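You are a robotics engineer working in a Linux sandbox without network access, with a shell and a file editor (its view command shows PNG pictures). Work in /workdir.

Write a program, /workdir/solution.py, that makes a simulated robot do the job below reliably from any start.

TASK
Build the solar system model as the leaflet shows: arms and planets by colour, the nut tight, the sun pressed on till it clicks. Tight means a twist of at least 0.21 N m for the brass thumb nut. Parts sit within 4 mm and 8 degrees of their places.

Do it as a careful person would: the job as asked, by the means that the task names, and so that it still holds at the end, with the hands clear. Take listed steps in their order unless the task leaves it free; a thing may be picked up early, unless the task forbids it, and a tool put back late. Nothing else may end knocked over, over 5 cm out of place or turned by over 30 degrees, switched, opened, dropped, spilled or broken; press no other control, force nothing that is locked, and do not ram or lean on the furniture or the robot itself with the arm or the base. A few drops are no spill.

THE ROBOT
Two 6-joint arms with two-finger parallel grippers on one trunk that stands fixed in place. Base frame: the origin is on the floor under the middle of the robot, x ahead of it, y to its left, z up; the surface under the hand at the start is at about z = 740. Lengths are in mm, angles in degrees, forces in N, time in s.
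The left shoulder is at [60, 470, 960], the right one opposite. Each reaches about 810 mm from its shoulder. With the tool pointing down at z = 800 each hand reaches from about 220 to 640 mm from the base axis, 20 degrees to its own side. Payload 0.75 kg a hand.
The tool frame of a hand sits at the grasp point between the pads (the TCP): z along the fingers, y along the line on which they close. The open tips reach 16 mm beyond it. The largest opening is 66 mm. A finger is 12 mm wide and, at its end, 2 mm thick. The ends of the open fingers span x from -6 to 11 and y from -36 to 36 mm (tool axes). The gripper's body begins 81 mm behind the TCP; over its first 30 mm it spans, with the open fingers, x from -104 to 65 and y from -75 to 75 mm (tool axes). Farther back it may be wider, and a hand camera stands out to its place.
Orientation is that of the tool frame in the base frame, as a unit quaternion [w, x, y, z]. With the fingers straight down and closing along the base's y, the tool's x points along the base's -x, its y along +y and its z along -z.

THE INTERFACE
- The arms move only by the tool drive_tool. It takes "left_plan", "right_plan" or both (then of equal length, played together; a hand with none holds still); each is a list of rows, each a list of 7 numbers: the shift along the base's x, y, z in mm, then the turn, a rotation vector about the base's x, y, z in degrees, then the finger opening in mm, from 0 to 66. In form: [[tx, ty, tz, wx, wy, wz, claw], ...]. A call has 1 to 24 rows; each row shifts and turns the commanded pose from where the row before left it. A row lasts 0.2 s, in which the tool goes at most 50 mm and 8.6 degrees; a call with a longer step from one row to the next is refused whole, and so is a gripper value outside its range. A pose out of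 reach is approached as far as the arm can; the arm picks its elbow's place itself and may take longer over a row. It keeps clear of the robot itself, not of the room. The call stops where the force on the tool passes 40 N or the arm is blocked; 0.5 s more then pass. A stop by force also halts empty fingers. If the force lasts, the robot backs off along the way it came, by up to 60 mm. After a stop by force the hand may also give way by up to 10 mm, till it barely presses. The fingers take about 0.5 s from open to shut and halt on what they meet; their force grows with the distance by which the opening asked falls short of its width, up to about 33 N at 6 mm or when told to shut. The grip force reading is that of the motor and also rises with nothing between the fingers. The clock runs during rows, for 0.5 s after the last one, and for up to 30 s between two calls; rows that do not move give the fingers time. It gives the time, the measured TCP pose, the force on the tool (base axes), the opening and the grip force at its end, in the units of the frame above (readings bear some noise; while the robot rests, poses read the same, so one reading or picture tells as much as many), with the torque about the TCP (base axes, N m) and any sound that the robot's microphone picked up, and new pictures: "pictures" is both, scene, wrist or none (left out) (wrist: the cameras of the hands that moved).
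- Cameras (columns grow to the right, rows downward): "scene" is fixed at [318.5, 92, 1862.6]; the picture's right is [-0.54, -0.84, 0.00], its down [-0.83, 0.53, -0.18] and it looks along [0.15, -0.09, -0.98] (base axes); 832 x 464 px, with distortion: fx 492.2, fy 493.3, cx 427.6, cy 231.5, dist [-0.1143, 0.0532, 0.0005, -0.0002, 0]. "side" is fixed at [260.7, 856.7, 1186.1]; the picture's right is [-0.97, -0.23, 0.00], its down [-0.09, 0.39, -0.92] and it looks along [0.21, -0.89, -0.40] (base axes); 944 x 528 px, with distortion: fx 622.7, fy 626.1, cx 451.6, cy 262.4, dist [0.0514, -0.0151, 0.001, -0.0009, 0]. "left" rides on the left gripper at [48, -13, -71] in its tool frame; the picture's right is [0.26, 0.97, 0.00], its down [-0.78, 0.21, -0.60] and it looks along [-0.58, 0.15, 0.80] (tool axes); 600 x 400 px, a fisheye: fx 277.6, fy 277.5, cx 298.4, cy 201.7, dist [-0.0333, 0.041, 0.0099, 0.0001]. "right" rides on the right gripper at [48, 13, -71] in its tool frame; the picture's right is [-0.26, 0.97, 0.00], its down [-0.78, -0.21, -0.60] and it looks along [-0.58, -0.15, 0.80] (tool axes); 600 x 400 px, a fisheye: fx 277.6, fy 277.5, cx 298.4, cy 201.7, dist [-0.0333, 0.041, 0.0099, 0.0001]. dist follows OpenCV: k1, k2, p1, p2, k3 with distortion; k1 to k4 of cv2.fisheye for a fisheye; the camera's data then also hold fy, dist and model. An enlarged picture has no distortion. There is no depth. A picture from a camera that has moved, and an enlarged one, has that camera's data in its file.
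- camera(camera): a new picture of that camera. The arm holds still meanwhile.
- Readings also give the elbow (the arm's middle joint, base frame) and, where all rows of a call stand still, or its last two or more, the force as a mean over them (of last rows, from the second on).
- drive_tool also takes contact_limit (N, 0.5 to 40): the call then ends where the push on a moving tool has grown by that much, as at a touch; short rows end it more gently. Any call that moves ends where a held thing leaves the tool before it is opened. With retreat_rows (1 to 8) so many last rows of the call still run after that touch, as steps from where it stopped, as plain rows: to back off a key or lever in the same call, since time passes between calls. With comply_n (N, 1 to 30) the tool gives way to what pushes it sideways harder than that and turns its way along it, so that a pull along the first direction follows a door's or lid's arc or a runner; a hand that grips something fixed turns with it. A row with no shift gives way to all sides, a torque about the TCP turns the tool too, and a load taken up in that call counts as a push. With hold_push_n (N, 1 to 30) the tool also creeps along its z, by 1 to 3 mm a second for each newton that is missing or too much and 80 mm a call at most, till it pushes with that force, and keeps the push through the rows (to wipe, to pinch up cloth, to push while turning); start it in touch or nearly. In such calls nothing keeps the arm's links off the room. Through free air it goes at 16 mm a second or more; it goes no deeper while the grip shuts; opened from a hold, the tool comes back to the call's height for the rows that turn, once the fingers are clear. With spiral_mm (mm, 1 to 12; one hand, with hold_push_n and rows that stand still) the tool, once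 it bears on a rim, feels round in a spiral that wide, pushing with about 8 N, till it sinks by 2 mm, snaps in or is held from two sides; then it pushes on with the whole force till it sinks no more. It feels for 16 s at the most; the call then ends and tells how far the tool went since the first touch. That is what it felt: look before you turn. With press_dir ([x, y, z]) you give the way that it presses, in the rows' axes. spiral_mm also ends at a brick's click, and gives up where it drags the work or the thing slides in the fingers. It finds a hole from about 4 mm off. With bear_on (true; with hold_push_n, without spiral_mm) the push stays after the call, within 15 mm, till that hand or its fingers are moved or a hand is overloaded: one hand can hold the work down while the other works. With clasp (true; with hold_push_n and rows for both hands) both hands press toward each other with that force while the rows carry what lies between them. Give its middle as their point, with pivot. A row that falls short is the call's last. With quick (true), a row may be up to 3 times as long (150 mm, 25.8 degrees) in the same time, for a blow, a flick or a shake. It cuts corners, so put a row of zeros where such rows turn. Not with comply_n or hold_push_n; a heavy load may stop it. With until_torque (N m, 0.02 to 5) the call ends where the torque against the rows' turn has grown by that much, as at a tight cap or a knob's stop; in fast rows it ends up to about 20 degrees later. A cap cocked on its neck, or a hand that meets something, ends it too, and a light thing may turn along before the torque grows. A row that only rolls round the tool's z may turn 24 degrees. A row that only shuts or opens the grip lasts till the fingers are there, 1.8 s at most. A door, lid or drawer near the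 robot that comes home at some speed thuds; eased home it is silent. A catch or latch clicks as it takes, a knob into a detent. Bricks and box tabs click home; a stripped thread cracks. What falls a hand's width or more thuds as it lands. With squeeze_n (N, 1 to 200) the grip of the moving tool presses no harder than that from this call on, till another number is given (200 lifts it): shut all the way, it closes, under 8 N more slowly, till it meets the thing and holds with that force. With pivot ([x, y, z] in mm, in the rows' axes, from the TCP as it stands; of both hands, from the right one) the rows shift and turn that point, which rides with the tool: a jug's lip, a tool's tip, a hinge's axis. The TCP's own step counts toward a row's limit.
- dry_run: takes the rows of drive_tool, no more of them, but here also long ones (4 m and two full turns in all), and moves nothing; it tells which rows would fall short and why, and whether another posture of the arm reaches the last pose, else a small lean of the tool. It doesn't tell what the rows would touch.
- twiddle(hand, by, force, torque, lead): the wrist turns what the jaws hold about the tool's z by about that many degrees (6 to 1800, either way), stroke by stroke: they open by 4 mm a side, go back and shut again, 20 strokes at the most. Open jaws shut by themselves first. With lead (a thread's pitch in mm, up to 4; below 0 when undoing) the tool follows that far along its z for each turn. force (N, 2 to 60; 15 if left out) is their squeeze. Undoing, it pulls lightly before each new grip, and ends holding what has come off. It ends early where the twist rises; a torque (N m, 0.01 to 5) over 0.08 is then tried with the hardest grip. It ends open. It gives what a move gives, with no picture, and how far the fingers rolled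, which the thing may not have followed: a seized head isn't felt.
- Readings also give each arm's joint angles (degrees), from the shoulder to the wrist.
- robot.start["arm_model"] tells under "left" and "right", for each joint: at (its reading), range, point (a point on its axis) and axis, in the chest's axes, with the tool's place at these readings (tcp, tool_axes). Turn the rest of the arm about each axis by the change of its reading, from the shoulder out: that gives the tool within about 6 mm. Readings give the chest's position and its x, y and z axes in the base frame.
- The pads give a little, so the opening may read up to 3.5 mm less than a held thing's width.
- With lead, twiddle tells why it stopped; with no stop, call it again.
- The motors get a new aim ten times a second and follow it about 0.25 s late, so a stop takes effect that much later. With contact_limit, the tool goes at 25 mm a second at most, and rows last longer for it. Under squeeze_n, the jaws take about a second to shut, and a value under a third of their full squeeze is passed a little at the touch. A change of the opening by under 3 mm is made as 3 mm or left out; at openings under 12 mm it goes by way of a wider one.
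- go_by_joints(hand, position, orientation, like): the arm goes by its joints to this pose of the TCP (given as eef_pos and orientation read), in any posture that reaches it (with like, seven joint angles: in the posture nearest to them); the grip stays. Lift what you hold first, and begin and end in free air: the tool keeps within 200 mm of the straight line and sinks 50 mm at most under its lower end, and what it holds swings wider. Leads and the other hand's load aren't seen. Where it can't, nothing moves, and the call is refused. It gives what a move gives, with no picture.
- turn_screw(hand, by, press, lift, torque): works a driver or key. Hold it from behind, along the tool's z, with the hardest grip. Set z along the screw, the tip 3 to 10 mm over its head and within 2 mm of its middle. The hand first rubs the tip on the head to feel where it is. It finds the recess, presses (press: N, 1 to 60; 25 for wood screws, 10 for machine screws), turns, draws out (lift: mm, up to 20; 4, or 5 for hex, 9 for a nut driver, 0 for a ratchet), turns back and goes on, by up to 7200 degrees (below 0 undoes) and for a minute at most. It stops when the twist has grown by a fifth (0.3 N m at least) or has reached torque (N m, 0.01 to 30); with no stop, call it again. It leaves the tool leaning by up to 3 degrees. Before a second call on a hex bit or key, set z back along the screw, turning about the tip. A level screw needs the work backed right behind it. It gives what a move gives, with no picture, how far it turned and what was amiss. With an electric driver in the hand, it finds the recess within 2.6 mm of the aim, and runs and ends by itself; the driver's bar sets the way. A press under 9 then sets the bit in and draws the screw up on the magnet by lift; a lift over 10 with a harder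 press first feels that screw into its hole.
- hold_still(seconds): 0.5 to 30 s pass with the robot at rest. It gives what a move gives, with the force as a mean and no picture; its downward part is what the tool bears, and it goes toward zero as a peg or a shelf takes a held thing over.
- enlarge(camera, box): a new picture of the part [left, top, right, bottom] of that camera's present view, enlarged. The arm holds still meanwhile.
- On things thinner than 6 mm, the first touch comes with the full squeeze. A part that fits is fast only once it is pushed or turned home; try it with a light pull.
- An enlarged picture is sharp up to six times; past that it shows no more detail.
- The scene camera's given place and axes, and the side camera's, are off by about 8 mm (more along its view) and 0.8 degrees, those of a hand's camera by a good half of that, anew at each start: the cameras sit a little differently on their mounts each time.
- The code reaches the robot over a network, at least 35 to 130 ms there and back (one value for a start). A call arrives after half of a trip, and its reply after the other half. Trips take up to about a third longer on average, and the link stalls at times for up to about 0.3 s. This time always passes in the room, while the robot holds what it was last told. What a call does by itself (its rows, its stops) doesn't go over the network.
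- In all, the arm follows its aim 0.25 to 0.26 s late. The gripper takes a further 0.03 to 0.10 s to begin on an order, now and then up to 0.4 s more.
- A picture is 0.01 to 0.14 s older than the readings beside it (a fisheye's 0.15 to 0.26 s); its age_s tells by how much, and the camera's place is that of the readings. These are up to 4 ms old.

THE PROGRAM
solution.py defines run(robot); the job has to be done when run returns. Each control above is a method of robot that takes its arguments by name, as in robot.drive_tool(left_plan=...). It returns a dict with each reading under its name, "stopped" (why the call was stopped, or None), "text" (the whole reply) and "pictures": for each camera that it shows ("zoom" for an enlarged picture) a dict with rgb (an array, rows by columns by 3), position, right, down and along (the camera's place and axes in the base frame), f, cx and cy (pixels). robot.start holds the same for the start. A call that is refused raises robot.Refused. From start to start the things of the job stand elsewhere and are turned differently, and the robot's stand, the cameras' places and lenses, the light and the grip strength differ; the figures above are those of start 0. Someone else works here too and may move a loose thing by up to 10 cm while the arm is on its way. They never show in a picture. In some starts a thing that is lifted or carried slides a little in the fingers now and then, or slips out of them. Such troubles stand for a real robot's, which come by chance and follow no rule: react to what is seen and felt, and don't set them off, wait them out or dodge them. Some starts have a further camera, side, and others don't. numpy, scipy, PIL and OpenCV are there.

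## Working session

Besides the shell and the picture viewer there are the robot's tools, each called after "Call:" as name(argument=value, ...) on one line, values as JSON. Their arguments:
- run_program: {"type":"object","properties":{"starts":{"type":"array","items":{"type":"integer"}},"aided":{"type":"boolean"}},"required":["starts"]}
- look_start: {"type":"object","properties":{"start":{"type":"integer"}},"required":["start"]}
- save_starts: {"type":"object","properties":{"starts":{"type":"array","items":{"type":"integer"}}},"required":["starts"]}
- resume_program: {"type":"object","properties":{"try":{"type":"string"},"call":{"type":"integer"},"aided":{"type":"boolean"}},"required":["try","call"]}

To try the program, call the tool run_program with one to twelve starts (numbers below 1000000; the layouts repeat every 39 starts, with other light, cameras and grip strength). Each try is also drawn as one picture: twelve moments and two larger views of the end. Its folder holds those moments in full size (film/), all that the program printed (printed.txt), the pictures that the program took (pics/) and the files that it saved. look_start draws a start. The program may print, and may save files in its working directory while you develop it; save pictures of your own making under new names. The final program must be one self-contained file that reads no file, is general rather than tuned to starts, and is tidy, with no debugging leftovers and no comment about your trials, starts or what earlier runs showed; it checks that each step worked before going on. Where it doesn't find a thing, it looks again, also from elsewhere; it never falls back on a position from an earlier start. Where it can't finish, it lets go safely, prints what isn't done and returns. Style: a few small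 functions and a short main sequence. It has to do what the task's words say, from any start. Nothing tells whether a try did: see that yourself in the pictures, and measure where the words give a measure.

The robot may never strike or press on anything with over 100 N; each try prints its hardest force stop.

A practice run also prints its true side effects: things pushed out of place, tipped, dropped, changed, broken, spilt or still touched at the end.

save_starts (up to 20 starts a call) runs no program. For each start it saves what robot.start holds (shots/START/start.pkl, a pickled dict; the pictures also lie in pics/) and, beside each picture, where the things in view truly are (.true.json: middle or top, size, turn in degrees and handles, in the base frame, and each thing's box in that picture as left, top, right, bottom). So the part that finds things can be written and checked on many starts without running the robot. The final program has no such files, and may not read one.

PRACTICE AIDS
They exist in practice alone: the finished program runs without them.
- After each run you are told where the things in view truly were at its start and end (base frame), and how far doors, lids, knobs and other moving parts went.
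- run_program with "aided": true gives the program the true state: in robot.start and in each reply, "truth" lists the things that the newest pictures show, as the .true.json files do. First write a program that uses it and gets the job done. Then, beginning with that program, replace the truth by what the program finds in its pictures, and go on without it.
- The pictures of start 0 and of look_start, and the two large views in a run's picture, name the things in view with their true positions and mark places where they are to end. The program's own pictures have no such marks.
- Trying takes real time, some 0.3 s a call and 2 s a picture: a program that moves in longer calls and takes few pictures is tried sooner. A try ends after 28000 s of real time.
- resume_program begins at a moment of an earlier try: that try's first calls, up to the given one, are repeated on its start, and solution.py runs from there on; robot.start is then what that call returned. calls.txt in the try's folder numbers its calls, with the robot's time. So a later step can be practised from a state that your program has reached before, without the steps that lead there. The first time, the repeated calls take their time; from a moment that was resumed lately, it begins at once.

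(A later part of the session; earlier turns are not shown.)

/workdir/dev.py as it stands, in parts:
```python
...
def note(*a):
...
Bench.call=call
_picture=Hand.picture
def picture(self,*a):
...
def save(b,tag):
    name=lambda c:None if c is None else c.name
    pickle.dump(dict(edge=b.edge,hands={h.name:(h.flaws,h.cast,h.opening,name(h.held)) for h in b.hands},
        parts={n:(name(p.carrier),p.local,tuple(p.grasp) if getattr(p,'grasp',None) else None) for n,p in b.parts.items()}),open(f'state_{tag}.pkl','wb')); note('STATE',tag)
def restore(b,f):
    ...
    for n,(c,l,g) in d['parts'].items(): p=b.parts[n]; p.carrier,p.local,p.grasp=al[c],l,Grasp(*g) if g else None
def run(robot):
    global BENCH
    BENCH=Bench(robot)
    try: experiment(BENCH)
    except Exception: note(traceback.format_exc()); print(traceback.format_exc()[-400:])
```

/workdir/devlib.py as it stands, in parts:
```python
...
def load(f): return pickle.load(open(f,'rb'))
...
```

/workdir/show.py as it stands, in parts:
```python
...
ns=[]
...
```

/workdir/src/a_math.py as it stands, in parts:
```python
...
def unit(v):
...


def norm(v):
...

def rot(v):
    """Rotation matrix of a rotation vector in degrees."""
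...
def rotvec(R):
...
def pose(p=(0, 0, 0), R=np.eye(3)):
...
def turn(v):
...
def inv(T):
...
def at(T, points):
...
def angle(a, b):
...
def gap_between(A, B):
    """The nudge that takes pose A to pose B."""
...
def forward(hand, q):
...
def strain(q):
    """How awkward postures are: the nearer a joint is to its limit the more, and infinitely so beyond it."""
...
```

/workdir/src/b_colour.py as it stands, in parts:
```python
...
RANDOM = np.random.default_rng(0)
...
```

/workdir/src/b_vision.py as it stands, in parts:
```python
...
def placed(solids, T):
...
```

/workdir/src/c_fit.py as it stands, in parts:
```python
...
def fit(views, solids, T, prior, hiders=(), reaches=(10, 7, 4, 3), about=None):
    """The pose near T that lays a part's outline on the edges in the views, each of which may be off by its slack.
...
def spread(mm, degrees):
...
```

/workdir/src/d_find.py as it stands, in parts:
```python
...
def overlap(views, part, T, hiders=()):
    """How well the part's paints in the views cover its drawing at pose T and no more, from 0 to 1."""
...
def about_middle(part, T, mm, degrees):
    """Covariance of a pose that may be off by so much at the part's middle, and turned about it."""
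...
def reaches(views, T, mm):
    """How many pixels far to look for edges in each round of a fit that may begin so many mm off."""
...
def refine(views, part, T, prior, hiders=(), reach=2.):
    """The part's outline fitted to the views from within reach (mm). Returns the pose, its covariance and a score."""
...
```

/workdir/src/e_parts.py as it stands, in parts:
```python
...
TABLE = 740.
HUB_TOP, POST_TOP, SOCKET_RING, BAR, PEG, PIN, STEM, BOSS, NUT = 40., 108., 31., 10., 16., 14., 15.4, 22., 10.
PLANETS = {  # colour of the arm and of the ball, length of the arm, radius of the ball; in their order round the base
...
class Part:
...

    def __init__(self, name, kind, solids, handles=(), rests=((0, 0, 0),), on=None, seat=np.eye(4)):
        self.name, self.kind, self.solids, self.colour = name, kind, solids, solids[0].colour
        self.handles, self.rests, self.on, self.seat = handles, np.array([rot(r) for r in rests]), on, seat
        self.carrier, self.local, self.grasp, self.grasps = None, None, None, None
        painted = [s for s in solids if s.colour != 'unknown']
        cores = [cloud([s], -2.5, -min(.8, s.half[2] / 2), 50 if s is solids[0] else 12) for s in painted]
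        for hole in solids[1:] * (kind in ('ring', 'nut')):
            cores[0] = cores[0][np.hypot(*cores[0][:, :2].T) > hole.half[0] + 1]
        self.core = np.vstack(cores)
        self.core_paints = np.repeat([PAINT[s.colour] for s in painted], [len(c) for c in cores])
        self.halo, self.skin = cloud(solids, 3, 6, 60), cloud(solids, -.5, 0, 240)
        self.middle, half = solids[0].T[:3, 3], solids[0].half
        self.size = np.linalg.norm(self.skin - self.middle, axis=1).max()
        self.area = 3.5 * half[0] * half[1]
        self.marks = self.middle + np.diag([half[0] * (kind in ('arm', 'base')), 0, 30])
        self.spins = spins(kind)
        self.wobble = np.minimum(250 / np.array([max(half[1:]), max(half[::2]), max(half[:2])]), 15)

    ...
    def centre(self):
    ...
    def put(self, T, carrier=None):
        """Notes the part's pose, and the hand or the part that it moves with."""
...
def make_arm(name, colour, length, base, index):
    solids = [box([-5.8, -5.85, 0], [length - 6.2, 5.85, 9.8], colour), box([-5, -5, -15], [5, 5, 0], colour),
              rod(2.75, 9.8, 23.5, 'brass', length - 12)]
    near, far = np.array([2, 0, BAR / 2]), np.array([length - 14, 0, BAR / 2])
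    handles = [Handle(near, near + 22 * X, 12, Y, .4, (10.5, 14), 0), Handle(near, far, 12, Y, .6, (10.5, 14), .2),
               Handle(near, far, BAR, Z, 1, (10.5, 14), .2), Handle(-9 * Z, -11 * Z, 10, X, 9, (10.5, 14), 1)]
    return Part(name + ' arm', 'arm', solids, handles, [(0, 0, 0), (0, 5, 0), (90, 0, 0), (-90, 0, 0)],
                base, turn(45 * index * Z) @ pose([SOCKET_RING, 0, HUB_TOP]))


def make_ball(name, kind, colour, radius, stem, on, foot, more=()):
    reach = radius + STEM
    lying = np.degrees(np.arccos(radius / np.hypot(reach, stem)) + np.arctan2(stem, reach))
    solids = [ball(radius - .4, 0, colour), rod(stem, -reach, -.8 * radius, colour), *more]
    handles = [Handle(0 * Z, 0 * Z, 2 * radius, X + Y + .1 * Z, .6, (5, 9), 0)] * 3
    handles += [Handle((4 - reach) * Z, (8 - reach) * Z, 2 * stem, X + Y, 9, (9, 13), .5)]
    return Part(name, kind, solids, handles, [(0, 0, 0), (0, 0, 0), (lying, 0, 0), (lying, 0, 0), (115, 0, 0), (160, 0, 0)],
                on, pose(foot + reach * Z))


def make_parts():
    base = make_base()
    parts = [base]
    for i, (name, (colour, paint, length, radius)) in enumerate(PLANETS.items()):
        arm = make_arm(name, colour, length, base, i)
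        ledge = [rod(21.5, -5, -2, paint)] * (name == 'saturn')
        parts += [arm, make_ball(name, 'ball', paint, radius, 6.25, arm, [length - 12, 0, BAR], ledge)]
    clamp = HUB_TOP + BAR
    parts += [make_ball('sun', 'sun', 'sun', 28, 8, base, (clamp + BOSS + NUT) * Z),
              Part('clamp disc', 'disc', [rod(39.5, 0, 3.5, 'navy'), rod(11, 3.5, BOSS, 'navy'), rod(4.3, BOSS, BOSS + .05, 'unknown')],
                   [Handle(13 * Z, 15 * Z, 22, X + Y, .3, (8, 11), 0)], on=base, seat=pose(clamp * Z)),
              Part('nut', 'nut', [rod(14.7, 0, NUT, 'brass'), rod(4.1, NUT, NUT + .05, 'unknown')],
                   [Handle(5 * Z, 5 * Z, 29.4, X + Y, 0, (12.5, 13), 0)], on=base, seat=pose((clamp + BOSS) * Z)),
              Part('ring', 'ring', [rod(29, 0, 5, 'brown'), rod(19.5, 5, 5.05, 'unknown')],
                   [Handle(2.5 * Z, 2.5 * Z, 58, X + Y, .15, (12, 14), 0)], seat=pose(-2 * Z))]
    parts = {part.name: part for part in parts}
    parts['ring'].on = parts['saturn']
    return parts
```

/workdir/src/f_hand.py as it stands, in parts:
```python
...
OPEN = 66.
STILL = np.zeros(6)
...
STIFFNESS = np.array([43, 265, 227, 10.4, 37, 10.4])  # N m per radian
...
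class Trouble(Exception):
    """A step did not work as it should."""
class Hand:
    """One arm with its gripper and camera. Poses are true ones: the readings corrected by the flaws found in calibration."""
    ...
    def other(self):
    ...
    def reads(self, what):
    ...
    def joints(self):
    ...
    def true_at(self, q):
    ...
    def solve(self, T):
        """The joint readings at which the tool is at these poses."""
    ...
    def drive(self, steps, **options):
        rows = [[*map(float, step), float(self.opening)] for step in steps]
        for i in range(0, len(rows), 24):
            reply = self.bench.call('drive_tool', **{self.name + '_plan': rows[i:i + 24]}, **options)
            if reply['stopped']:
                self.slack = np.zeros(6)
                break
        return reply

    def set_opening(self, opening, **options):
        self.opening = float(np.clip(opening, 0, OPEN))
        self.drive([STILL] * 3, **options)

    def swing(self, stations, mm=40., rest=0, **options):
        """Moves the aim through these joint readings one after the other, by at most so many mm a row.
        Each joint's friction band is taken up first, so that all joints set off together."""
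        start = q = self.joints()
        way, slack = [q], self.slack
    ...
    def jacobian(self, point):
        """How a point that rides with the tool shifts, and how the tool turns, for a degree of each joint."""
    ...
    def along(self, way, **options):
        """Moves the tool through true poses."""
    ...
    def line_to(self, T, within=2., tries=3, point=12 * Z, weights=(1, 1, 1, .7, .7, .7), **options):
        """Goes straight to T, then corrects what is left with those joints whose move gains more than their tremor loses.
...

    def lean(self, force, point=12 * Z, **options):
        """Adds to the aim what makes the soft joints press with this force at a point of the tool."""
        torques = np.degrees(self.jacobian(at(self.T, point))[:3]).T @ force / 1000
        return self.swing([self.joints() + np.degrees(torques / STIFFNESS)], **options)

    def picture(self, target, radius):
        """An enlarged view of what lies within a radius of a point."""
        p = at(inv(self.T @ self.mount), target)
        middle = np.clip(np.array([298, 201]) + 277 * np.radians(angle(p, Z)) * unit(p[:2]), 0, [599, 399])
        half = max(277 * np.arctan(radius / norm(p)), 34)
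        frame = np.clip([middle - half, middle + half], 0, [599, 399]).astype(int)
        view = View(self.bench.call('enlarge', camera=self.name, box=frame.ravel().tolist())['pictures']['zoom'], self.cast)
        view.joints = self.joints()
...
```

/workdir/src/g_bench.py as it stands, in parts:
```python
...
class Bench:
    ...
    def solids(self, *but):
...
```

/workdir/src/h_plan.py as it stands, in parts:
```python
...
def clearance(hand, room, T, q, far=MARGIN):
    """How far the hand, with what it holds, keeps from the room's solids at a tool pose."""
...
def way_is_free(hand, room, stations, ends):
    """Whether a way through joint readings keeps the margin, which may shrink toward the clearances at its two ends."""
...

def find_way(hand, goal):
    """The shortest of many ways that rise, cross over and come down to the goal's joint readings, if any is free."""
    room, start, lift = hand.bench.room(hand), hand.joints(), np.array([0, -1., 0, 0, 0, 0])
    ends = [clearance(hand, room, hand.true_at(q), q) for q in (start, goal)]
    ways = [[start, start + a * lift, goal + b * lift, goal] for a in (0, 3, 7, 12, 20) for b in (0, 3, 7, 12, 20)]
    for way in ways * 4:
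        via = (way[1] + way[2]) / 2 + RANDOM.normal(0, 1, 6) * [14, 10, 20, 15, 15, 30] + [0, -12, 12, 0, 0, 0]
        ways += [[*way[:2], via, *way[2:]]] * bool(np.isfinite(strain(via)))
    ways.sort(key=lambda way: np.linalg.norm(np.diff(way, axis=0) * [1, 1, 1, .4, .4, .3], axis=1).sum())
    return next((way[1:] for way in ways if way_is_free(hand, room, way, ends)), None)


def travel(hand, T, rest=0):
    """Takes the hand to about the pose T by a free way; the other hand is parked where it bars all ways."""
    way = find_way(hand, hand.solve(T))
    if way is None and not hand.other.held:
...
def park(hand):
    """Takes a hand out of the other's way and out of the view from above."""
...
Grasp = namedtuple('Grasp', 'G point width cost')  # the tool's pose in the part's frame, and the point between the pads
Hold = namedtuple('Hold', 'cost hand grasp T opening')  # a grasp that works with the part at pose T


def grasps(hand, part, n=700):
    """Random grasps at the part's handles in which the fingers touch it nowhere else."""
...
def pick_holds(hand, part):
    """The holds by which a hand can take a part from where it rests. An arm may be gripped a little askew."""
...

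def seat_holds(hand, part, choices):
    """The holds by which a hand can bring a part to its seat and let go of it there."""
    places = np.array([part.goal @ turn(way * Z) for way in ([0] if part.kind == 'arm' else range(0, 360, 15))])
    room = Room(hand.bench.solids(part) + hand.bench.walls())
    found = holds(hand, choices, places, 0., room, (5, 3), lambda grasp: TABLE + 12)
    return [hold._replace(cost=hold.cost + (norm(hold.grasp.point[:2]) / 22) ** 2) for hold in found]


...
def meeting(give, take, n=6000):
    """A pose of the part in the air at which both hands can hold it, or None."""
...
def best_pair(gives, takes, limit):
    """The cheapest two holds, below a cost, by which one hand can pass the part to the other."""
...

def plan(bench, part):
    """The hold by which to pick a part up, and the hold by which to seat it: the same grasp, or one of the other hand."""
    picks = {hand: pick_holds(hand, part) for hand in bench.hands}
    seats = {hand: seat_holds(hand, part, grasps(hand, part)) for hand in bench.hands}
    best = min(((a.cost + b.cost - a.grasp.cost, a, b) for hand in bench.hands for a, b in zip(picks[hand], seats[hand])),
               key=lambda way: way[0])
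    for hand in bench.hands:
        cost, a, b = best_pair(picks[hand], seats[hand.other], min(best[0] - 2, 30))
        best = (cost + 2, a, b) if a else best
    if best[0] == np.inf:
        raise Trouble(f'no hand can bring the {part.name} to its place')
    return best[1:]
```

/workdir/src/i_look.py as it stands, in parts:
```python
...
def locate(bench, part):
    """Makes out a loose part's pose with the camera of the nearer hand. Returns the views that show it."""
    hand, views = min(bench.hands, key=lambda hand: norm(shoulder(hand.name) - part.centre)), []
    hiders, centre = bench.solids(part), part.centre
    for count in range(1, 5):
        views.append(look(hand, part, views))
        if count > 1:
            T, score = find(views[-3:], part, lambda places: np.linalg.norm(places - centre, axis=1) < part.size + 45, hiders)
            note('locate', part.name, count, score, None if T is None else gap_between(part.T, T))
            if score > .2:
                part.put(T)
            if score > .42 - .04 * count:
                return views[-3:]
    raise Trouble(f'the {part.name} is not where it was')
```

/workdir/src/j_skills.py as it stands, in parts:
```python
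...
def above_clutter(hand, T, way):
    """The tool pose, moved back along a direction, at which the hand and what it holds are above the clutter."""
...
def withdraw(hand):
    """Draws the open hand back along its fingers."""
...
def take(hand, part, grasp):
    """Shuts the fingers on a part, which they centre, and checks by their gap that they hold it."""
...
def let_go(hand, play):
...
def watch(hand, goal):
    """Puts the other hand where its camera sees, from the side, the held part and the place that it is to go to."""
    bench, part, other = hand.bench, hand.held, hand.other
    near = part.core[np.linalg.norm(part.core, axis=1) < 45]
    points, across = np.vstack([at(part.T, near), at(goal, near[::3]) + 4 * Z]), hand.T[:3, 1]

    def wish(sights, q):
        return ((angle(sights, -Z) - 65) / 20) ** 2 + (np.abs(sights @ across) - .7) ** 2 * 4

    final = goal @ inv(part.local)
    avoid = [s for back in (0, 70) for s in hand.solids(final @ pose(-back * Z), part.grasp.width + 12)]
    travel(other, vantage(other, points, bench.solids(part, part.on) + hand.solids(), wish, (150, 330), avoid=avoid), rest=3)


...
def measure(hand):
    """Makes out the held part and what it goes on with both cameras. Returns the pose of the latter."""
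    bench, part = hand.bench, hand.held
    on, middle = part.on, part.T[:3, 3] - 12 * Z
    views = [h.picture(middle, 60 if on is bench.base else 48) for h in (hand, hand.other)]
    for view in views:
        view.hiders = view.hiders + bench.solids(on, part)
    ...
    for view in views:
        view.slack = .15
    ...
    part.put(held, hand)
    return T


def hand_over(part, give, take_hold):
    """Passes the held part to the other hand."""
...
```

View /workdir/tmp/m.png

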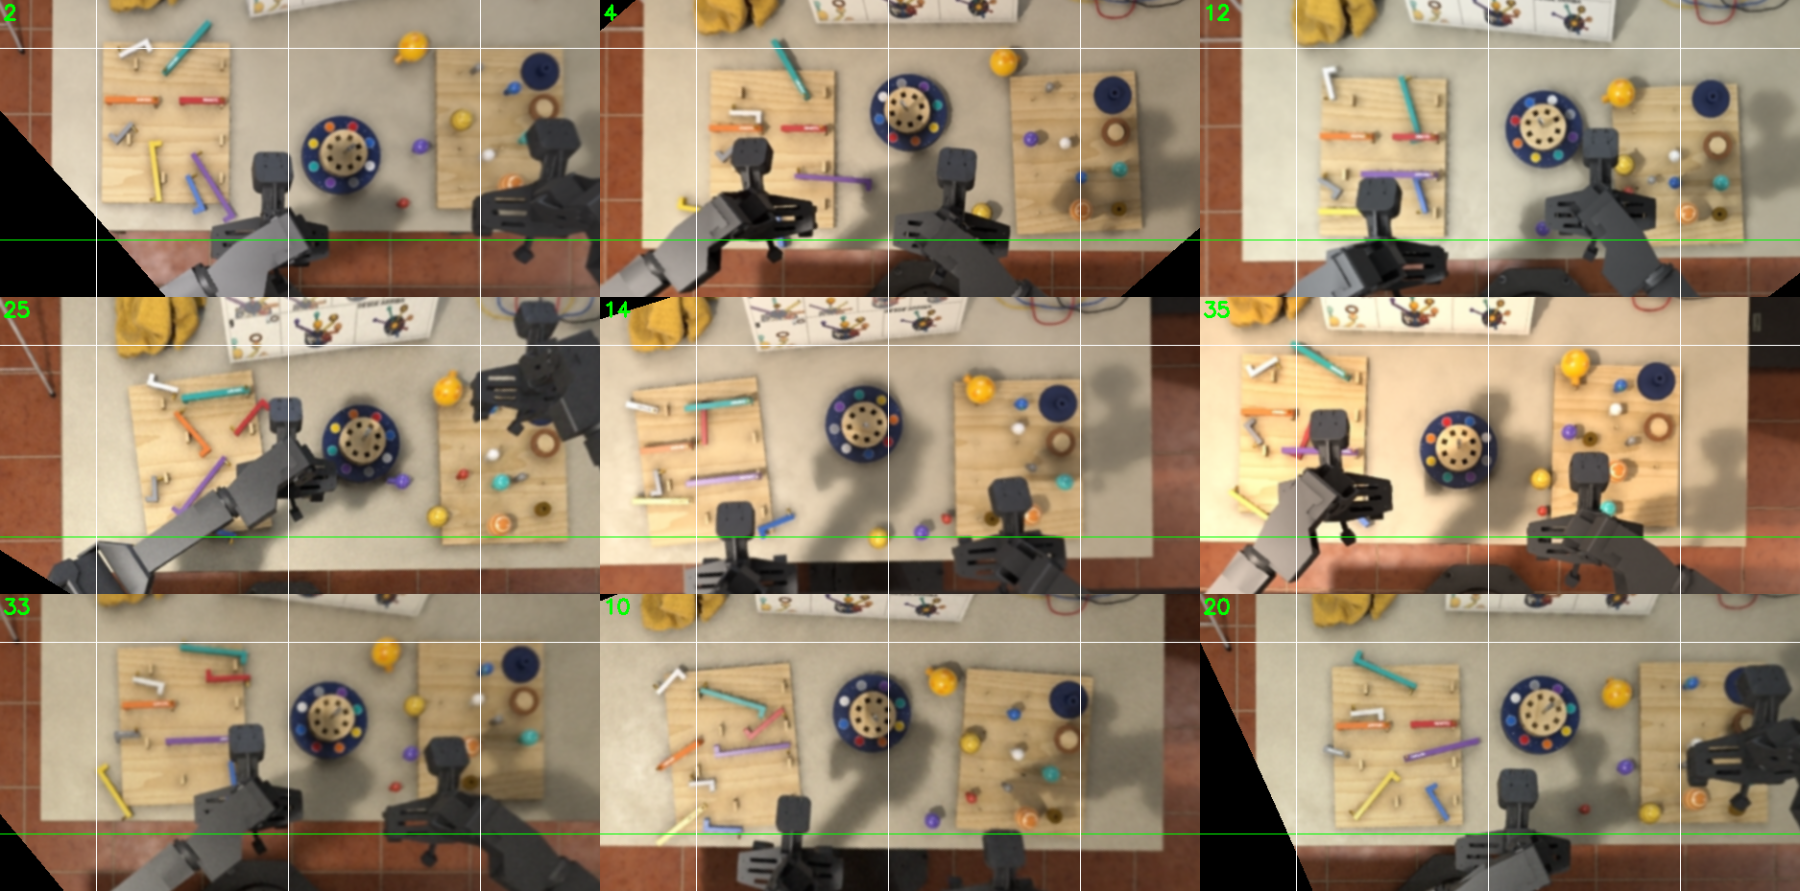

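```bash
cd /workdir && python3 - <<'EOF'
def sub(p,*pairs):
    s=open(p).read()
    for a,b in zip(pairs[::2],pairs[1::2]):
        assert s.count(a)==1,(p,a,s.count(a))
        s=s.replace(a,b)
    open(p,'w').write(s)
open('sub.py','w').write('''def sub(p,*pairs):
    p='/workdir/'+p if '.' in p else __import__('glob').glob(f'/workdir/src/{p}*')[0]
    s=open(p).read()
    for a,b in zip(pairs[::2],pairs[1::2]):
        assert s.count(a)==1,(p,a,s.count(a))
        s=s.replace(a,b)
    open(p,'w').write(s)
def fn(p,name,new):
    """replace (or with new='' delete) a top-level or method def"""
    import re
    p='/workdir/'+p if '.' in p else __import__('glob').glob(f'/workdir/src/{p}*')[0]
    L=open(p).read().split('\\n'); i=[k for k,l in enumerate(L) if re.match(r'\\s*(def|class) '+name+r'\\b',l)]
    assert len(i)==1,(p,name,i); i=i[0]; ind=len(L[i])-len(L[i].lstrip()); j=i+1
    while j<len(L) and (not L[j].strip() or len(L[j])-len(L[j].lstrip())>ind): j+=1
    if new:
        while not L[j-1].strip(): j-=1
    L[i:j]=new.strip('\\n').split('\\n') if new else []
    open(p,'w').write('\\n'.join(L).rstrip('\\n')+'\\n')
''')
from sub import sub,fn
sub('f_','''            if reply['stopped']:
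                self.slack = np.zeros(6)
                break
        return reply
''','''            if reply['stopped']:
                self.slack = np.zeros(6)
                break
        self.check_grip()
        return reply

    def check_grip(self):
        part = self.held
        if part and self.reads('finger_gap') < part.grasp.width * .65 - 1.5:
            self.held = None
            part.put(pose((TABLE + 20 - part.centre[2]) * Z) @ part.T)
            raise Trouble(f'the {part.name} slipped out of the {self.name} hand')
''')
fn('f_','lean','''
    def lean(self, force, point=12 * Z, **options):
        """Adds to the aim what makes the soft joints press with this force at a point of the tool."""
        torques = np.degrees(self.jacobian(at(self.T, point))[:3]).T @ force / 1000
        return self.swing([self.joints() + np.degrees(torques / STIFFNESS)], **options)

    def push(self, force, seconds, **options):
        """Goes straight down until it presses with this force."""
        here, below = (forward(self.name, q)[:3, 3] for q in self.solve(np.array([self.T, pose(-15 * Z) @ self.T])))
        self.drive([STILL] * int(5 * seconds), hold_push_n=force, press_dir=unit(below - here).tolist(), **options)
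        self.slack = np.zeros(6)
''')
sub('e_','''on=None, seat=np.eye(4)):''','''on=None, seat=np.eye(4), stroke=0.):''',
'''        self.carrier, self.local, self.grasp, self.grasps = None, None, None, None
''','''        self.carrier, self.local, self.grasp, self.grasps, self.stroke = None, None, None, None, stroke
        self.foot = min(s.T[2, 3] - s.half[2] for s in solids) * Z
''','''pose([SOCKET_RING, 0, HUB_TOP]))''','''pose([SOCKET_RING, 0, HUB_TOP]), PEG)''',
'''def make_ball(name, kind, colour, radius, stem, on, foot, more=()):''','''def make_ball(name, kind, colour, radius, stem, on, foot, stroke, more=()):''',
'''on, pose(foot + reach * Z))''','''on, pose(foot + reach * Z), stroke)''',
'''[length - 12, 0, BAR], ledge)''','''[length - 12, 0, BAR], PIN, ledge)''',
'''(clamp + BOSS + NUT) * Z),''','''(clamp + BOSS + NUT) * Z, POST_TOP - clamp - BOSS - NUT),''',
'''seat=pose(clamp * Z)),''','''seat=pose(clamp * Z), stroke=POST_TOP - clamp),''',
'''seat=pose((clamp + BOSS) * Z)),''','''seat=pose((clamp + BOSS) * Z), stroke=POST_TOP - clamp - BOSS),''',
'''seat=pose(-2 * Z))]''','''seat=pose(-2 * Z), stroke=16)]''',
'HUB_TOP, POST_TOP, SOCKET_RING, BAR, PEG, PIN, STEM, BOSS, NUT = 40., 108., 31., 10., 16., 14., 15.4, 22., 10.','HUB_TOP, POST_TOP, SOCKET_RING, BAR, PEG, PIN, STEM, BOSS, NUT = 40., 108., 31., 10., 15., 14., 15.4, 22., 10.')
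fn('h_','find_way','''
def find_way(hand, goal):
    """The shortest of many ways that back off, cross over and come in to the goal's joint readings, if any is free."""
    room, start = hand.bench.room(hand), hand.joints()
    ends, legs = [clearance(hand, room, hand.true_at(q), q) for q in (start, goal)], []
    for q in (start, goal):
        backs = [hand.solve(hand.true_at(q) @ pose(-back * Z)) for back in (50, 110)]
        legs.append([q - [0, lift, 0, 0, 0, 0] for lift in (0, 3, 7, 12, 20)] + [back for back in backs if strain(back) < np.inf])
    ways = [[start, a, b, goal] for a in legs[0] for b in legs[1]]
    for way in ways * 3:
        via = (way[1] + way[2]) / 2 + RANDOM.normal(0, 1, 6) * [14, 10, 20, 15, 15, 30] + [0, -12, 12, 0, 0, 0]
        ways += [[*way[:2], via, *way[2:]]] * bool(np.isfinite(strain(via)))
    ways.sort(key=lambda way: np.linalg.norm(np.diff(way, axis=0) * [1, 1, 1, .4, .4, .3], axis=1).sum())
    return next((way[1:] for way in ways if way_is_free(hand, room, way, ends)), None)
''')
fn('h_','plan','''
def plan(bench, part):
    """The hold by which to pick a part up so that it can be seated, by the same hand or after passing it to the other."""
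    picks = {hand: pick_holds(hand, part) for hand in bench.hands}
    seats = {hand: seat_holds(hand, part, grasps(hand, part)) for hand in bench.hands}
    best = min(((a.cost + b.cost - a.grasp.cost, a, b) for hand in bench.hands for a, b in zip(picks[hand], seats[hand])),
               key=lambda way: way[0])
    for hand in bench.hands:
        cost, a, b = best_pair(picks[hand], seats[hand.other], min(best[0] - PASSING, 30))
        best = (cost + PASSING, a, b) if a else best
    if best[0] == np.inf:
        raise Trouble(f'no hand can bring the {part.name} to its place')
    note('PLAN', part.name, *[(x.hand.name, round(float(x.cost), 1), x.grasp.point, x.grasp.width, int(angle((x.T @ x.grasp.G)[:3, 2], -Z)), x.opening) for x in best[1:]])
    return best[1]


def present_hold(hand):
    part = hand.held
    return Hold(0., hand, part.grasp._replace(G=inv(part.local)), part.T, part.grasp.width + 12)


def onward(hand):
    """The hold by which to seat the held part: the present grasp, or one of the other hand."""
    part, now = hand.held, present_hold(hand)
    best = seat_holds(hand, part, [now.grasp])[0]
    best = best_pair([now], seat_holds(hand.other, part, grasps(hand.other, part)), min(best.cost - 2 * PASSING, 30))[2] or best
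    if best.cost == np.inf:
        raise Trouble(f'the {part.name} cannot be seated as it is held')
    note('ONWARD', *[(x.hand.name, round(float(x.cost), 1), x.grasp.point, x.grasp.width, int(angle((x.T @ x.grasp.G)[:3, 2], -Z)), x.opening) for x in [best]])
    return best
''')
sub('h_','''# a grasp that works with the part at pose T
''','''# a grasp that works with the part at pose T
PASSING = 2.  # the cost of passing a part from hand to hand
''')
fn('j_','hand_over','''
def hand_over(giver, hold):
    """Passes the held part to the other hand."""
    part, taker, G = giver.held, hold.hand, hold.grasp.G
    T = meeting(present_hold(giver), hold)
    if T is None:
        raise Trouble(f'the hands find no place to pass the {part.name}')
    taker.opening = min(hold.grasp.width + 14, OPEN)
    travel(giver, T @ inv(part.local))
    giver.line_to(T @ inv(part.local), within=5)
    travel(taker, part.T @ G @ pose(-70 * Z))
    taker.line_to(part.T @ G @ pose(-35 * Z), within=2, rest=2)
    views = [h.picture(at(part.T, hold.grasp.point), min(part.size + 15, 55)) for h in (taker, giver)]
    T, _, score = refine(views, part, part.T, about_middle(part, part.T, 3, 4), (), 3.)
    note('handover look', score, gap_between(part.T, T))
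    part.put(T, giver)
    close_in(taker, T @ G)
    take(taker, part, hold.grasp)
    let_go(giver, 6)
    giver.line_to(giver.T @ pose(-20 * Z), within=4, tries=2, mm=9)
    giver.line_to(giver.T @ pose(-60 * Z), within=8, tries=1)


def tool_for(part, goal, lift):
    """The tool pose that holds the part so high over its goal; a round part keeps the way that it is turned."""
    if part.kind != 'arm':
        goal = goal @ turn(rotvec(inv(goal) @ part.T) * Z)
    return pose(lift * Z) @ goal @ inv(part.local)


def bring(hold):
    """Carries the held part to a little above its seat, where the other hand's camera watches it."""
    hand, part = hold.hand, hold.hand.held
    park(hand.other)
    tool = pose((part.stroke + 11) * Z) @ hold.T @ inv(part.local)
    travel(hand, above_clutter(hand, tool, Z))
    hand.line_to(above_clutter(hand, tool, Z), within=5, tries=2)
    hand.line_to(tool, within=2, tries=2)
    watch(hand, hold.T)


def insert(hand, force, enough):
    """Lowers the held part on to its seat until it has gone down far enough; where it bears on a rim it tries again."""
    part = hand.held
    for attempt in range(6):
        goal = measure(hand) @ part.seat
        miss = hand.line_to(tool_for(part, goal, part.stroke + 3), within=1, tries=5, point=at(part.local, part.foot), weights=(1, 1, .35, .4, .4, .4))
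        note('hover', miss, gap_between(part.T, tool_for(part, goal, 0) @ part.local))
        hand.push(force, 1 + enough / 11)
        sunk = part.stroke - (part.T - goal)[2, 3]
        note('pushed', sunk, gap_between(part.T, tool_for(part, goal, 0) @ part.local))
        if sunk > enough - 3:
            return
        hand.line_to(pose((sunk + 7) * Z) @ hand.T, within=3, tries=2, mm=6, rest=2)
    raise Trouble(f'the {part.name} does not go on to its seat')


def check_seat(hand, part):
    """Makes sure by eye that the part sits in its place."""
    bench = hand.bench
    views = [h.picture(at(part.goal, part.middle), min(part.size + 20, 70)) for h in bench.hands]
    for view in views:
        view.hiders = view.hiders + bench.solids(part.on, part)
    on, _, _, views = fit(views, part.on.solids, part.on.T, spread([3, 3, 1.5], [.3, .3, 2]), placed(part.solids, part.goal), reaches(views, part.goal, 4))
    T, _, score = refine(views, part, on @ part.seat, about_middle(part, part.goal, 3, 3), placed(part.on.solids, on), 3.)
    note('CHECK', part.name, score, gap_between(on @ part.seat, T), gap_between(part.on.T, on))
    part.put(part.goal, part.on)


def seat(hold):
    hand, part = hold.hand, hold.hand.held
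    bring(hold)
    insert(hand, 5, part.stroke)
    let_go(hand, (hold.opening - hold.grasp.width) / 2)
    withdraw(hand)
    check_seat(hand, part)


def install(bench, part):
    if part.carrier not in bench.hands:
        views = locate(bench, part)
        pick(part, plan(bench, part), views)
        save(bench, part.name + ' picked')
    hold = onward(part.carrier)
    if hold.hand is not part.carrier:
        hand_over(part.carrier, hold)
        hold = seat_holds(hold.hand, part, [present_hold(hold.hand).grasp])[0]
    seat(hold)
''')
fn('j_','pick','''
def close_in(hand, T):
    """Brings the open fingers along their length to a pose."""
    hand.line_to(T @ pose(-13 * Z), within=1.5, tries=3, weights=(1, 1, .6, .5, .5, .5))
    hand.line_to(T, within=1.3, tries=4, mm=5, weights=(1, 1, 1, .4, .4, .4))


def pick(part, hold, views):
    """Takes a part from where it rests, after a last look from close by, and lifts it."""
    hand, G = hold.hand, inv(part.T) @ hold.T @ hold.grasp.G
    hand.opening = hold.opening
    park(hand.other)
    travel(hand, above_clutter(hand, part.T @ G, -(part.T @ G)[:3, 2]))
    hand.line_to(part.T @ G @ pose(-30 * Z), within=2, rest=2)
    view = hand.picture(at(part.T, hold.grasp.point), min(part.size + 15, 55))
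    T, _, score = refine([view] + views[-2:], part, part.T, about_middle(part, part.T, 3, 3), hand.bench.solids(part), 3.)
    note('last look', score, overlap([view], part, T), gap_between(part.T, T))
    part.put(T)
    close_in(hand, T @ G)
    take(hand, part, hold.grasp)
    start = hand.T
    hand.line_to(pose(22 * Z) @ start, within=4, tries=2, mm=8)
    hand.line_to(above_clutter(hand, start, Z), within=8, tries=2, mm=20)
''')
sub('i_','''    hiders, centre = bench.solids(part), part.centre
''','''    hiders, centre, hand.opening = bench.solids(part), part.centre, OPEN
''')
sub('j_','''    near = part.core[np.linalg.norm(part.core, axis=1) < 45]
''','''    near, other.opening = part.core[np.linalg.norm(part.core - part.foot, axis=1) < 45], OPEN
''','''on, middle = part.on, part.T[:3, 3] - 12 * Z''','''on, middle = part.on, at(part.T, part.foot)''')
sub('dev.py','''    pickle.dump(dict(edge=b.edge,''','''    tag=tag.replace(' ','_')
    pickle.dump(dict(time=b.readings['time'],q=[h.joints() for h in b.hands],slack=[h.slack for h in b.hands],edge=b.edge,''',
'''def run(robot):''','''def resume(b):
    import glob
    for f in sorted(glob.glob('../*/state_*.pkl'))[::-1]:
        d=pickle.load(open(f,'rb'))
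        if abs(d.get('time',-9)-b.readings['time'])<.3 and np.abs(np.array(d['q'])-[h.joints() for h in b.hands]).max()<.3:
            restore(b,f); note('RESUMED',f)
            for h,s in zip(b.hands,d['slack']): h.slack=s
            return True
def run(robot):''')
EOF
cat > st <<'EOF'
#!/usr/bin/env python3
import sys,glob,re
d=sorted(glob.glob(f'/workdir/runs/*{sys.argv[1] if len(sys.argv)>1 else ""}*'))[-1]
calls=[l.split() for l in open(d+'/calls.txt') if l[0].isdigit()]
L=open(d+'/log.txt').read().split('\n'); last=max(int(m.group(1)) for l in L if (m:=re.match(r'\[\d+ c(\d+)',l)))
out=[]
import pickle
sys.path.insert(0,'/workdir')
for l in L:
    m=re.match(r'\[\d+ c(\d+) t(\d+)\] STATE (\S+)',l)
    if m:
        t=pickle.load(open(f'{d}/state_{m.group(3)}.pkl','rb'))['time']
        out.append(f"{m.group(3)}:{min(calls[::-1],key=lambda c:abs(float(c[1])-t))[0]}")
print(d.split('/')[-1],' '.join(out))
EOF
chmod +x st
cat > x5.py <<'EOF'
ORDER=[n+' arm' for n in 'mars earth venus mercury neptune uranus saturn jupiter'.split()]+['clamp disc','nut','sun']+'mars earth venus mercury neptune uranus saturn jupiter ring'.split()
def experiment(b):
    if not resume(b):
        restore(b,'../012_start0/state_base.pkl'); park(b.hands[1])
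    for n in ORDER[1:8]:
        p=b.parts[n]
        if p.carrier is not p.on: install(b,p); save(b,n)
EOF
./mk x5.py
```

```text
(no output)
```

Call:
resume_program(try="012_start0", call=47)

```text
start 0: the program ran to its end; ended at 215 s after 87 calls; force stops 0; side effects: solar earth arm is still touched; picture: runs/018_start0/film.png
truly, at the start (base frame, mm): solar system base middle [408.0, -4.0, 794.0], turned -12.0 degrees; mercury arm middle [385.0, 331.0, 757.0], turned 60.0 degrees; venus arm middle [600.0, 331.0, 757.0], turned 154.0 degrees; earth arm middle [323.0, 190.0, 757.0], turned 147.0 degrees; mars arm middle [507.0, 186.0, 771.0], turned -91.0 degrees; jupiter arm middle [489.0, 384.0, 758.0], turned -72.0 degrees; saturn arm middle [338.0, 341.0, 757.0], turned 114.0 degrees; uranus arm middle [584.0, 209.0, 771.0], turned -91.0 degrees; neptune arm middle [475.0, 147.0, 757.0], turned 147.0 degrees; mercury ball middle [470.0, -395.0, 767.0], turned 96.0 degrees; venus ball middle [526.0, -388.0, 770.0], turned -40.0 degrees; earth ball middle [578.0, -396.0, 771.0], turned 106.0 degrees; mars ball middle [449.0, -193.0, 758.0], turned 93.0 degrees; jupiter ball middle [375.0, -414.0, 781.0], turned 78.0 degrees; saturn ball middle [526.0, -305.0, 777.0], turned 160.0 degrees; uranus ball middle [440.0, -449.0, 774.0], turned -6.0 degrees
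truly, at the end (base frame, mm): solar system base middle [348.0, -6.0, 794.0], turned -173.0 degrees; mercury arm middle [385.0, 331.0, 757.0], turned 60.0 degrees; venus arm middle [600.0, 331.0, 757.0], turned 154.0 degrees; earth arm middle [316.0, 52.0, 800.0], turned 119.0 degrees; mars arm middle [507.0, 186.0, 771.0], turned -91.0 degrees; jupiter arm middle [489.0, 384.0, 758.0], turned -72.0 degrees; saturn arm middle [338.0, 341.0, 757.0], turned 114.0 degrees; uranus arm middle [584.0, 209.0, 771.0], turned -91.0 degrees; neptune arm middle [475.0, 147.0, 757.0], turned 147.0 degrees; mercury ball middle [470.0, -395.0, 767.0], turned 96.0 degrees; venus ball middle [526.0, -388.0, 770.0], turned -40.0 degrees; earth ball middle [578.0, -396.0, 771.0], turned 106.0 degrees; mars ball middle [449.0, -193.0, 758.0], turned 93.0 degrees; jupiter ball middle [375.0, -414.0, 781.0], turned 78.0 degrees; saturn ball middle [526.0, -305.0, 777.0], turned 160.0 degrees; uranus ball middle [440.0, -449.0, 774.0], turned -6.0 degrees
e(b,n)
                              ~~~~~~~^^^^^
  File "solution.py", line 1533, in install
    seat(hold)
    ~~~~^^^^^^
  File "solution.py", line 1518, in seat
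    insert(hand, 5, part.stroke)
    ~~~~~~^^^^^^^^^^^^^^^^^^^^^^
  File "solution.py", line 1500, in insert
    raise Trouble(f'the {part.name} does not go on to its seat')
<run_path>.Trouble: the earth arm does not go on to its seat
```

```bash
cd /workdir && ./lg
```

```text
runs/018_start0
[18 c5 t91] locate earth arm 2 0.53 [-0.6  0.2  0.4  0.5 -0.5 -0.1]
[20 c5 t91] PLAN earth arm ('left', 1.1, array([47.1,  0. ,  5. ]), 10.0, 1, 28.0) ('right', 2.6, array([5.7, 0. , 5. ]), 12, 10, 22)
[28 c8 t100] last look 0.51 0.86 [ 0.2  0.  -0.  -0.1  0.1 -0. ]
[33 c11 t104] gap 8.80 10.00 [-0.   0.1  0.8  0.1  0.  -0.4]
[38 c13 t108] STATE earth_arm_picked
[39 c13 t108] ONWARD ('right', 2.6, array([5.7, 0. , 5. ]), 12, 10, 22)
[62 c20 t122] handover look 0.34 [-0.5 -1.  -0.3 -0.2  0.2  0.1]
[72 c26 t129] gap 10.80 12 [-0.8  0.1  1.2 -1.8 -0.3 -0. ]
[112 c40 t156] measure 0.72 [ 1.1  0.3  0.   0.  -0.2  0.1] 0.43 [ 0.7  0.3  0.4 -0.2 -0.4  0.1]
[114 c41 t158] hover 0.50 [  0.4  -0.2 -17.5  -0.1   0.1   0.3]
[119 c42 t160] pushed 1.53 [ -0.5  -0.9 -13.5  -0.2   0.1   0.4]
[126 c46 t164] measure 0.71 [ 1.2  0.3 -0.2  0.1 -0.2  0.1] 0.49 [ 0.  -0.2  0.2 -0.7  0.5 -0.2]
[129 c48 t166] hover 0.64 [ -0.1  -0.6 -17.    0.8   0.1   0.1]
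[134 c49 t169] pushed -0.74 [ -4.4  -5.9 -15.7  -0.6   1.2   0.4]
[141 c53 t172] measure 0.70 [ 1.   0.5  0.1  0.1 -0.2  0.1] 0.42 [-0.2  0.   0.1 -0.3  0.1  0.1]
[148 c57 t177] hover 0.59 [ -0.1  -0.4 -16.9  -0.2   0.1   0.2]
[153 c58 t180] pushed 0.41 [ -1.6  -3.7 -14.6  -1.3   0.7   0.3]
[160 c62 t183] measure 0.69 [ 1.1  0.7 -0.1  0.1 -0.2  0.1] 0.44 [ 0.3 -0.1  0.6 -2.9 -1.6 -0.2]
[163 c64 t186] hover 0.97 [  0.2  -0.2 -19.1   0.2  -1.4  -0.6]
[168 c65 t188] pushed -0.20 [ -2.9  -5.6 -15.2  -1.3  -0.6  -0.1]
[176 c69 t192] measure 0.70 [ 0.9  0.6 -0.3  0.1 -0.2  0.1] 0.53 [ 0.2 -0.1  0.3 -0.3 -0.3  0.1]
[183 c74 t197] hover 1.61 [  0.8   0.1 -17.   -0.3  -1.9  -0.3]
[188 c75 t200] pushed -0.26 [ -2.7  -5.1 -15.3  -2.   -1.3   0.3]
[196 c79 t203] measure 0.70 [ 1.   0.6 -0.3  0.1 -0.2  0.1] 0.49 [ 0.1 -0.2  0.3 -1.6 -0.9 -0.1]
[204 c84 t209] hover 1.06 [  0.6  -0.6 -15.8   0.5   0.2   0.4]
[209 c85 t212] pushed -0.67 [ -1.2  -4.3 -15.7  -0.4   0.8   0.7]
[214 c87 t215] Traceback (most recent call last):
  File "solution.py", line 1583, in run
    try: experiment(BENCH)
         ~~~~~~~~~~^^^^^^^
  File "solution.py", line 1591, in experiment
    if p.carrier is not p.on: install(b,p); save(b,n)
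                              ~~~~~~~^^^^^
  File "solution.py", line 1533, in install
    seat(hold)
    ~~~~^^^^^^
  File "solution.py", line 1518, in seat
    insert(hand, 5, part.stroke)
    ~~~~~~^^^^^^^^^^^^^^^^^^^^^^
  File "solution.py", line 1500, in insert
    raise Trouble(f'the {part.name} does not go on to its seat')
<run_path>.Trouble: the earth arm does not go on to its seat
```

```bash
cd /workdir && grep "pic" runs/018_start0/log.txt | tail -12 | tr '\n' ' '; ./py show.py 018_start0 2 640 7-8 -o -n; ./st
```

```text
[110 c39 t156] pic 5 right [112 c40 t156] pic 6 left [125 c45 t164] pic 7 right [126 c46 t164] pic 8 left [140 c52 t172] pic 9 right [141 c53 t172] pic 10 left [158 c61 t183] pic 11 right [160 c62 t183] pic 12 left [175 c68 t192] pic 13 right [176 c69 t192] pic 14 left [195 c78 t203] pic 15 right [196 c79 t203] pic 16 left 018_start0 earth_arm_picked:60
```

View /workdir/tmp/m.png

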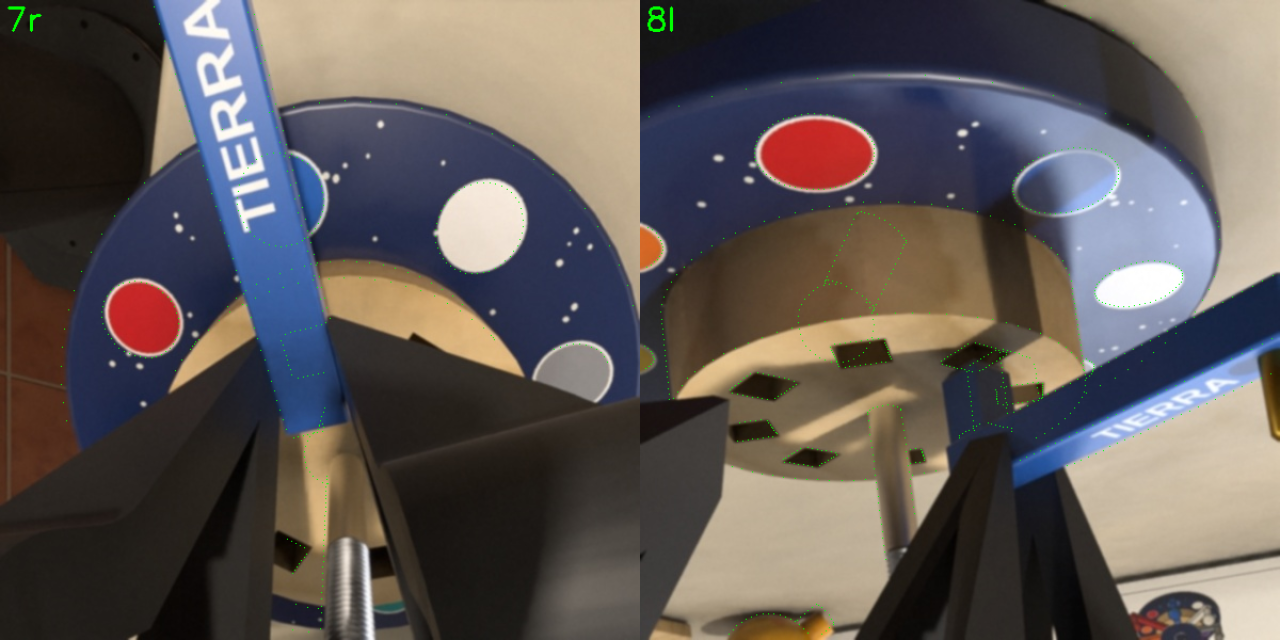

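```bash
cd /workdir && cat > x4.py <<'EOF'
def experiment(b):
    resume(b); L,R=b.hands; part=b.parts['earth arm']
    if part.carrier is L:
        hold=onward(L); hand_over(L,hold); hold=seat_holds(R,part,[present_hold(R).grasp])[0]; bring(hold); save(b,'hover')
    h=part.carrier
    for k in range(14):
        if k%3==0: goal=measure(h)@part.seat
        foot=at(part.local,part.foot); err=lambda up: gap_between(part.T@pose(part.foot),pose(up*Z)@goal@pose(part.foot))
        m=h.line_to(tool_for(part,goal,17.5),within=.9,tries=5,point=foot,weights=(1,1,.35,.3,.3,.3)); e0=err(15)
        T=h.T; h.along([pose(-(-e0[2]+6)*Z)@T],mm=[2,4,8][k%3]); e1=err(15)
        e2=''
        if e1[2]>2: h.push(5,2); e2=err(0)
        note('TRIAL',k,e0,'|',e1,'|',e2)
        h.line_to(pose((7+err(15)[2])*Z)@h.T,within=3,tries=2,mm=6,rest=2)
EOF
./mk x4.py
```

```text
(no output)
```

Call:
resume_program(try="018_start0", call=60)

```text
start 0: the program ran to its end; ended at 145 s after 22 calls; force stops 0; side effects: solar earth arm is still touched; picture: runs/019_start0/film.png
truly, at the start (base frame, mm): solar system base middle [408.0, -4.0, 794.0], turned -12.0 degrees; mercury arm middle [385.0, 331.0, 757.0], turned 60.0 degrees; venus arm middle [600.0, 331.0, 757.0], turned 154.0 degrees; earth arm middle [323.0, 190.0, 757.0], turned 147.0 degrees; mars arm middle [507.0, 186.0, 771.0], turned -91.0 degrees; jupiter arm middle [489.0, 384.0, 758.0], turned -72.0 degrees; saturn arm middle [338.0, 341.0, 757.0], turned 114.0 degrees; uranus arm middle [584.0, 209.0, 771.0], turned -91.0 degrees; neptune arm middle [475.0, 147.0, 757.0], turned 147.0 degrees; mercury ball middle [470.0, -395.0, 767.0], turned 96.0 degrees; venus ball middle [526.0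, -388.0, 770.0], turned -40.0 degrees; earth ball middle [578.0, -396.0, 771.0], turned 106.0 degrees; mars ball middle [449.0, -193.0, 758.0], turned 93.0 degrees; jupiter ball middle [375.0, -414.0, 781.0], turned 78.0 degrees; saturn ball middle [526.0, -305.0, 777.0], turned 160.0 degrees; uranus ball middle [440.0, -449.0, 774.0], turned -6.0 degrees
truly, at the end (base frame, mm): solar system base middle [348.0, -6.0, 794.0], turned -173.0 degrees; mercury arm middle [385.0, 331.0, 757.0], turned 60.0 degrees; venus arm middle [600.0, 331.0, 757.0], turned 154.0 degrees; earth arm middle [351.0, -129.0, 918.0], turned 61.0 degrees; mars arm middle [507.0, 186.0, 771.0], turned -91.0 degrees; jupiter arm middle [489.0, 384.0, 758.0], turned -72.0 degrees; saturn arm middle [338.0, 341.0, 757.0], turned 114.0 degrees; uranus arm middle [584.0, 209.0, 771.0], turned -91.0 degrees; neptune arm middle [475.0, 147.0, 757.0], turned 147.0 degrees; mercury ball middle [470.0, -395.0, 767.0], turned 96.0 degrees; venus ball middle [526.0, -388.0, 770.0], turned -40.0 degrees; earth ball middle [578.0, -396.0, 771.0], turned 106.0 degrees; mars ball middle [449.0, -193.0, 758.0], turned 93.0 degrees; jupiter ball middle [375.0, -414.0, 781.0], turned 78.0 degrees; saturn ball middle [526.0, -305.0, 777.0], turned 160.0 degrees; uranus ball middle [440.0, -449.0, 774.0], turned -6.0 degrees

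                                                                                           ~~~~~^^^^^^
  File "solution.py", line 1480, in bring
    tool = pose((part.stroke + 11) * Z) @ hold.T @ inv(part.local)
           ~~~~~~~~~~~~~~~~~~~~~~~~~~~~~^~~~~~~~
ValueError: matmul: Input operand 1 does not have enough dimensions (has 0, gufunc core with signature (n?,k),(k,m?)->(n?,m?) requires 1)
```

```bash
cd /workdir && ./lg; ./st
```

```text
runs/019_start0
[33 c0 t108] RESUMED ../018_start0/state_earth_arm_picked.pkl
[33 c0 t108] ONWARD ('right', 2.2, array([6.4, 0. , 5. ]), 12, 4, 22)
[58 c8 t124] handover look 0.45 [-0.6 -1.7 -0.5  0.9  1.5  0.3]
[70 c16 t133] gap 11.00 12 [ 1.1 -0.2  3.3 -1.7 -0.1  0.1]
[87 c22 t145] Traceback (most recent call last):
  File "solution.py", line 1583, in run
    try: experiment(BENCH)
         ~~~~~~~~~~^^^^^^^
  File "solution.py", line 1588, in experiment
    hold=onward(L); hand_over(L,hold); hold=seat_holds(R,part,[present_hold(R).grasp])[0]; bring(hold); save(b,'hover')
                                                                                           ~~~~~^^^^^^
  File "solution.py", line 1480, in bring
    tool = pose((part.stroke + 11) * Z) @ hold.T @ inv(part.local)
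           ~~~~~~~~~~~~~~~~~~~~~~~~~~~~~^~~~~~~~
ValueError: matmul: Input operand 1 does not have enough dimensions (has 0, gufunc core with signature (n?,k),(k,m?)->(n?,m?) requires 1)

019_start0 
```

```bash
cd /workdir && ./py - <<'EOF'
from sub import *
sub('dev.py','''_picture=Hand.picture''','''_swing=Hand.swing
def swing(self,stations,mm=40.,rest=0,**k):
    q0,s0=self.joints(),self.slack.copy(); r=_swing(self,stations,mm,rest,**k)
    if len(stations):
        with open('swings.pkl','ab') as f: pickle.dump((self.name,q0,s0,np.array(stations),self.joints(),mm,rest,self.bench.calls,r['time']),f)
    return r
Hand.swing=swing
_picture=Hand.picture''')
sub('h_','''def seat_holds(hand, part, choices):
    """The holds by which a hand can bring a part to its seat and let go of it there."""
    places = np.array([part.goal @ turn(way * Z) for way''','''def seat_holds(hand, part, choices, short=0.):
    """The holds by which a hand can bring a part to its seat, or so much short of it, and let go of it there."""
    places = np.array([part.goal @ pose(short * Z, rot(way * Z)) for way''',
'''    best = seat_holds(hand, part, [now.grasp])[0]
''','''    best = min((seat_holds(hand, part, [now.grasp], short)[0] for short in (0, 5)), key=lambda hold: hold.cost)
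''')
sub('j_','''    hold = onward(part.carrier)
    if hold.hand is not part.carrier:
        hand_over(part.carrier, hold)
        hold = seat_holds(hold.hand, part, [present_hold(hold.hand).grasp])[0]
    seat(hold)
''','''    while (hold := onward(part.carrier)).hand is not part.carrier:
        hand_over(part.carrier, hold)
    seat(hold)
''')
sub('x4.py','hold=seat_holds(R,part,[present_hold(R).grasp])[0]','hold=onward(R)')
sub('dev.py','print(traceback.format_exc()[-400:])','print("EXC")')
EOF
./mk x4.py
```

```text
(no output)
```

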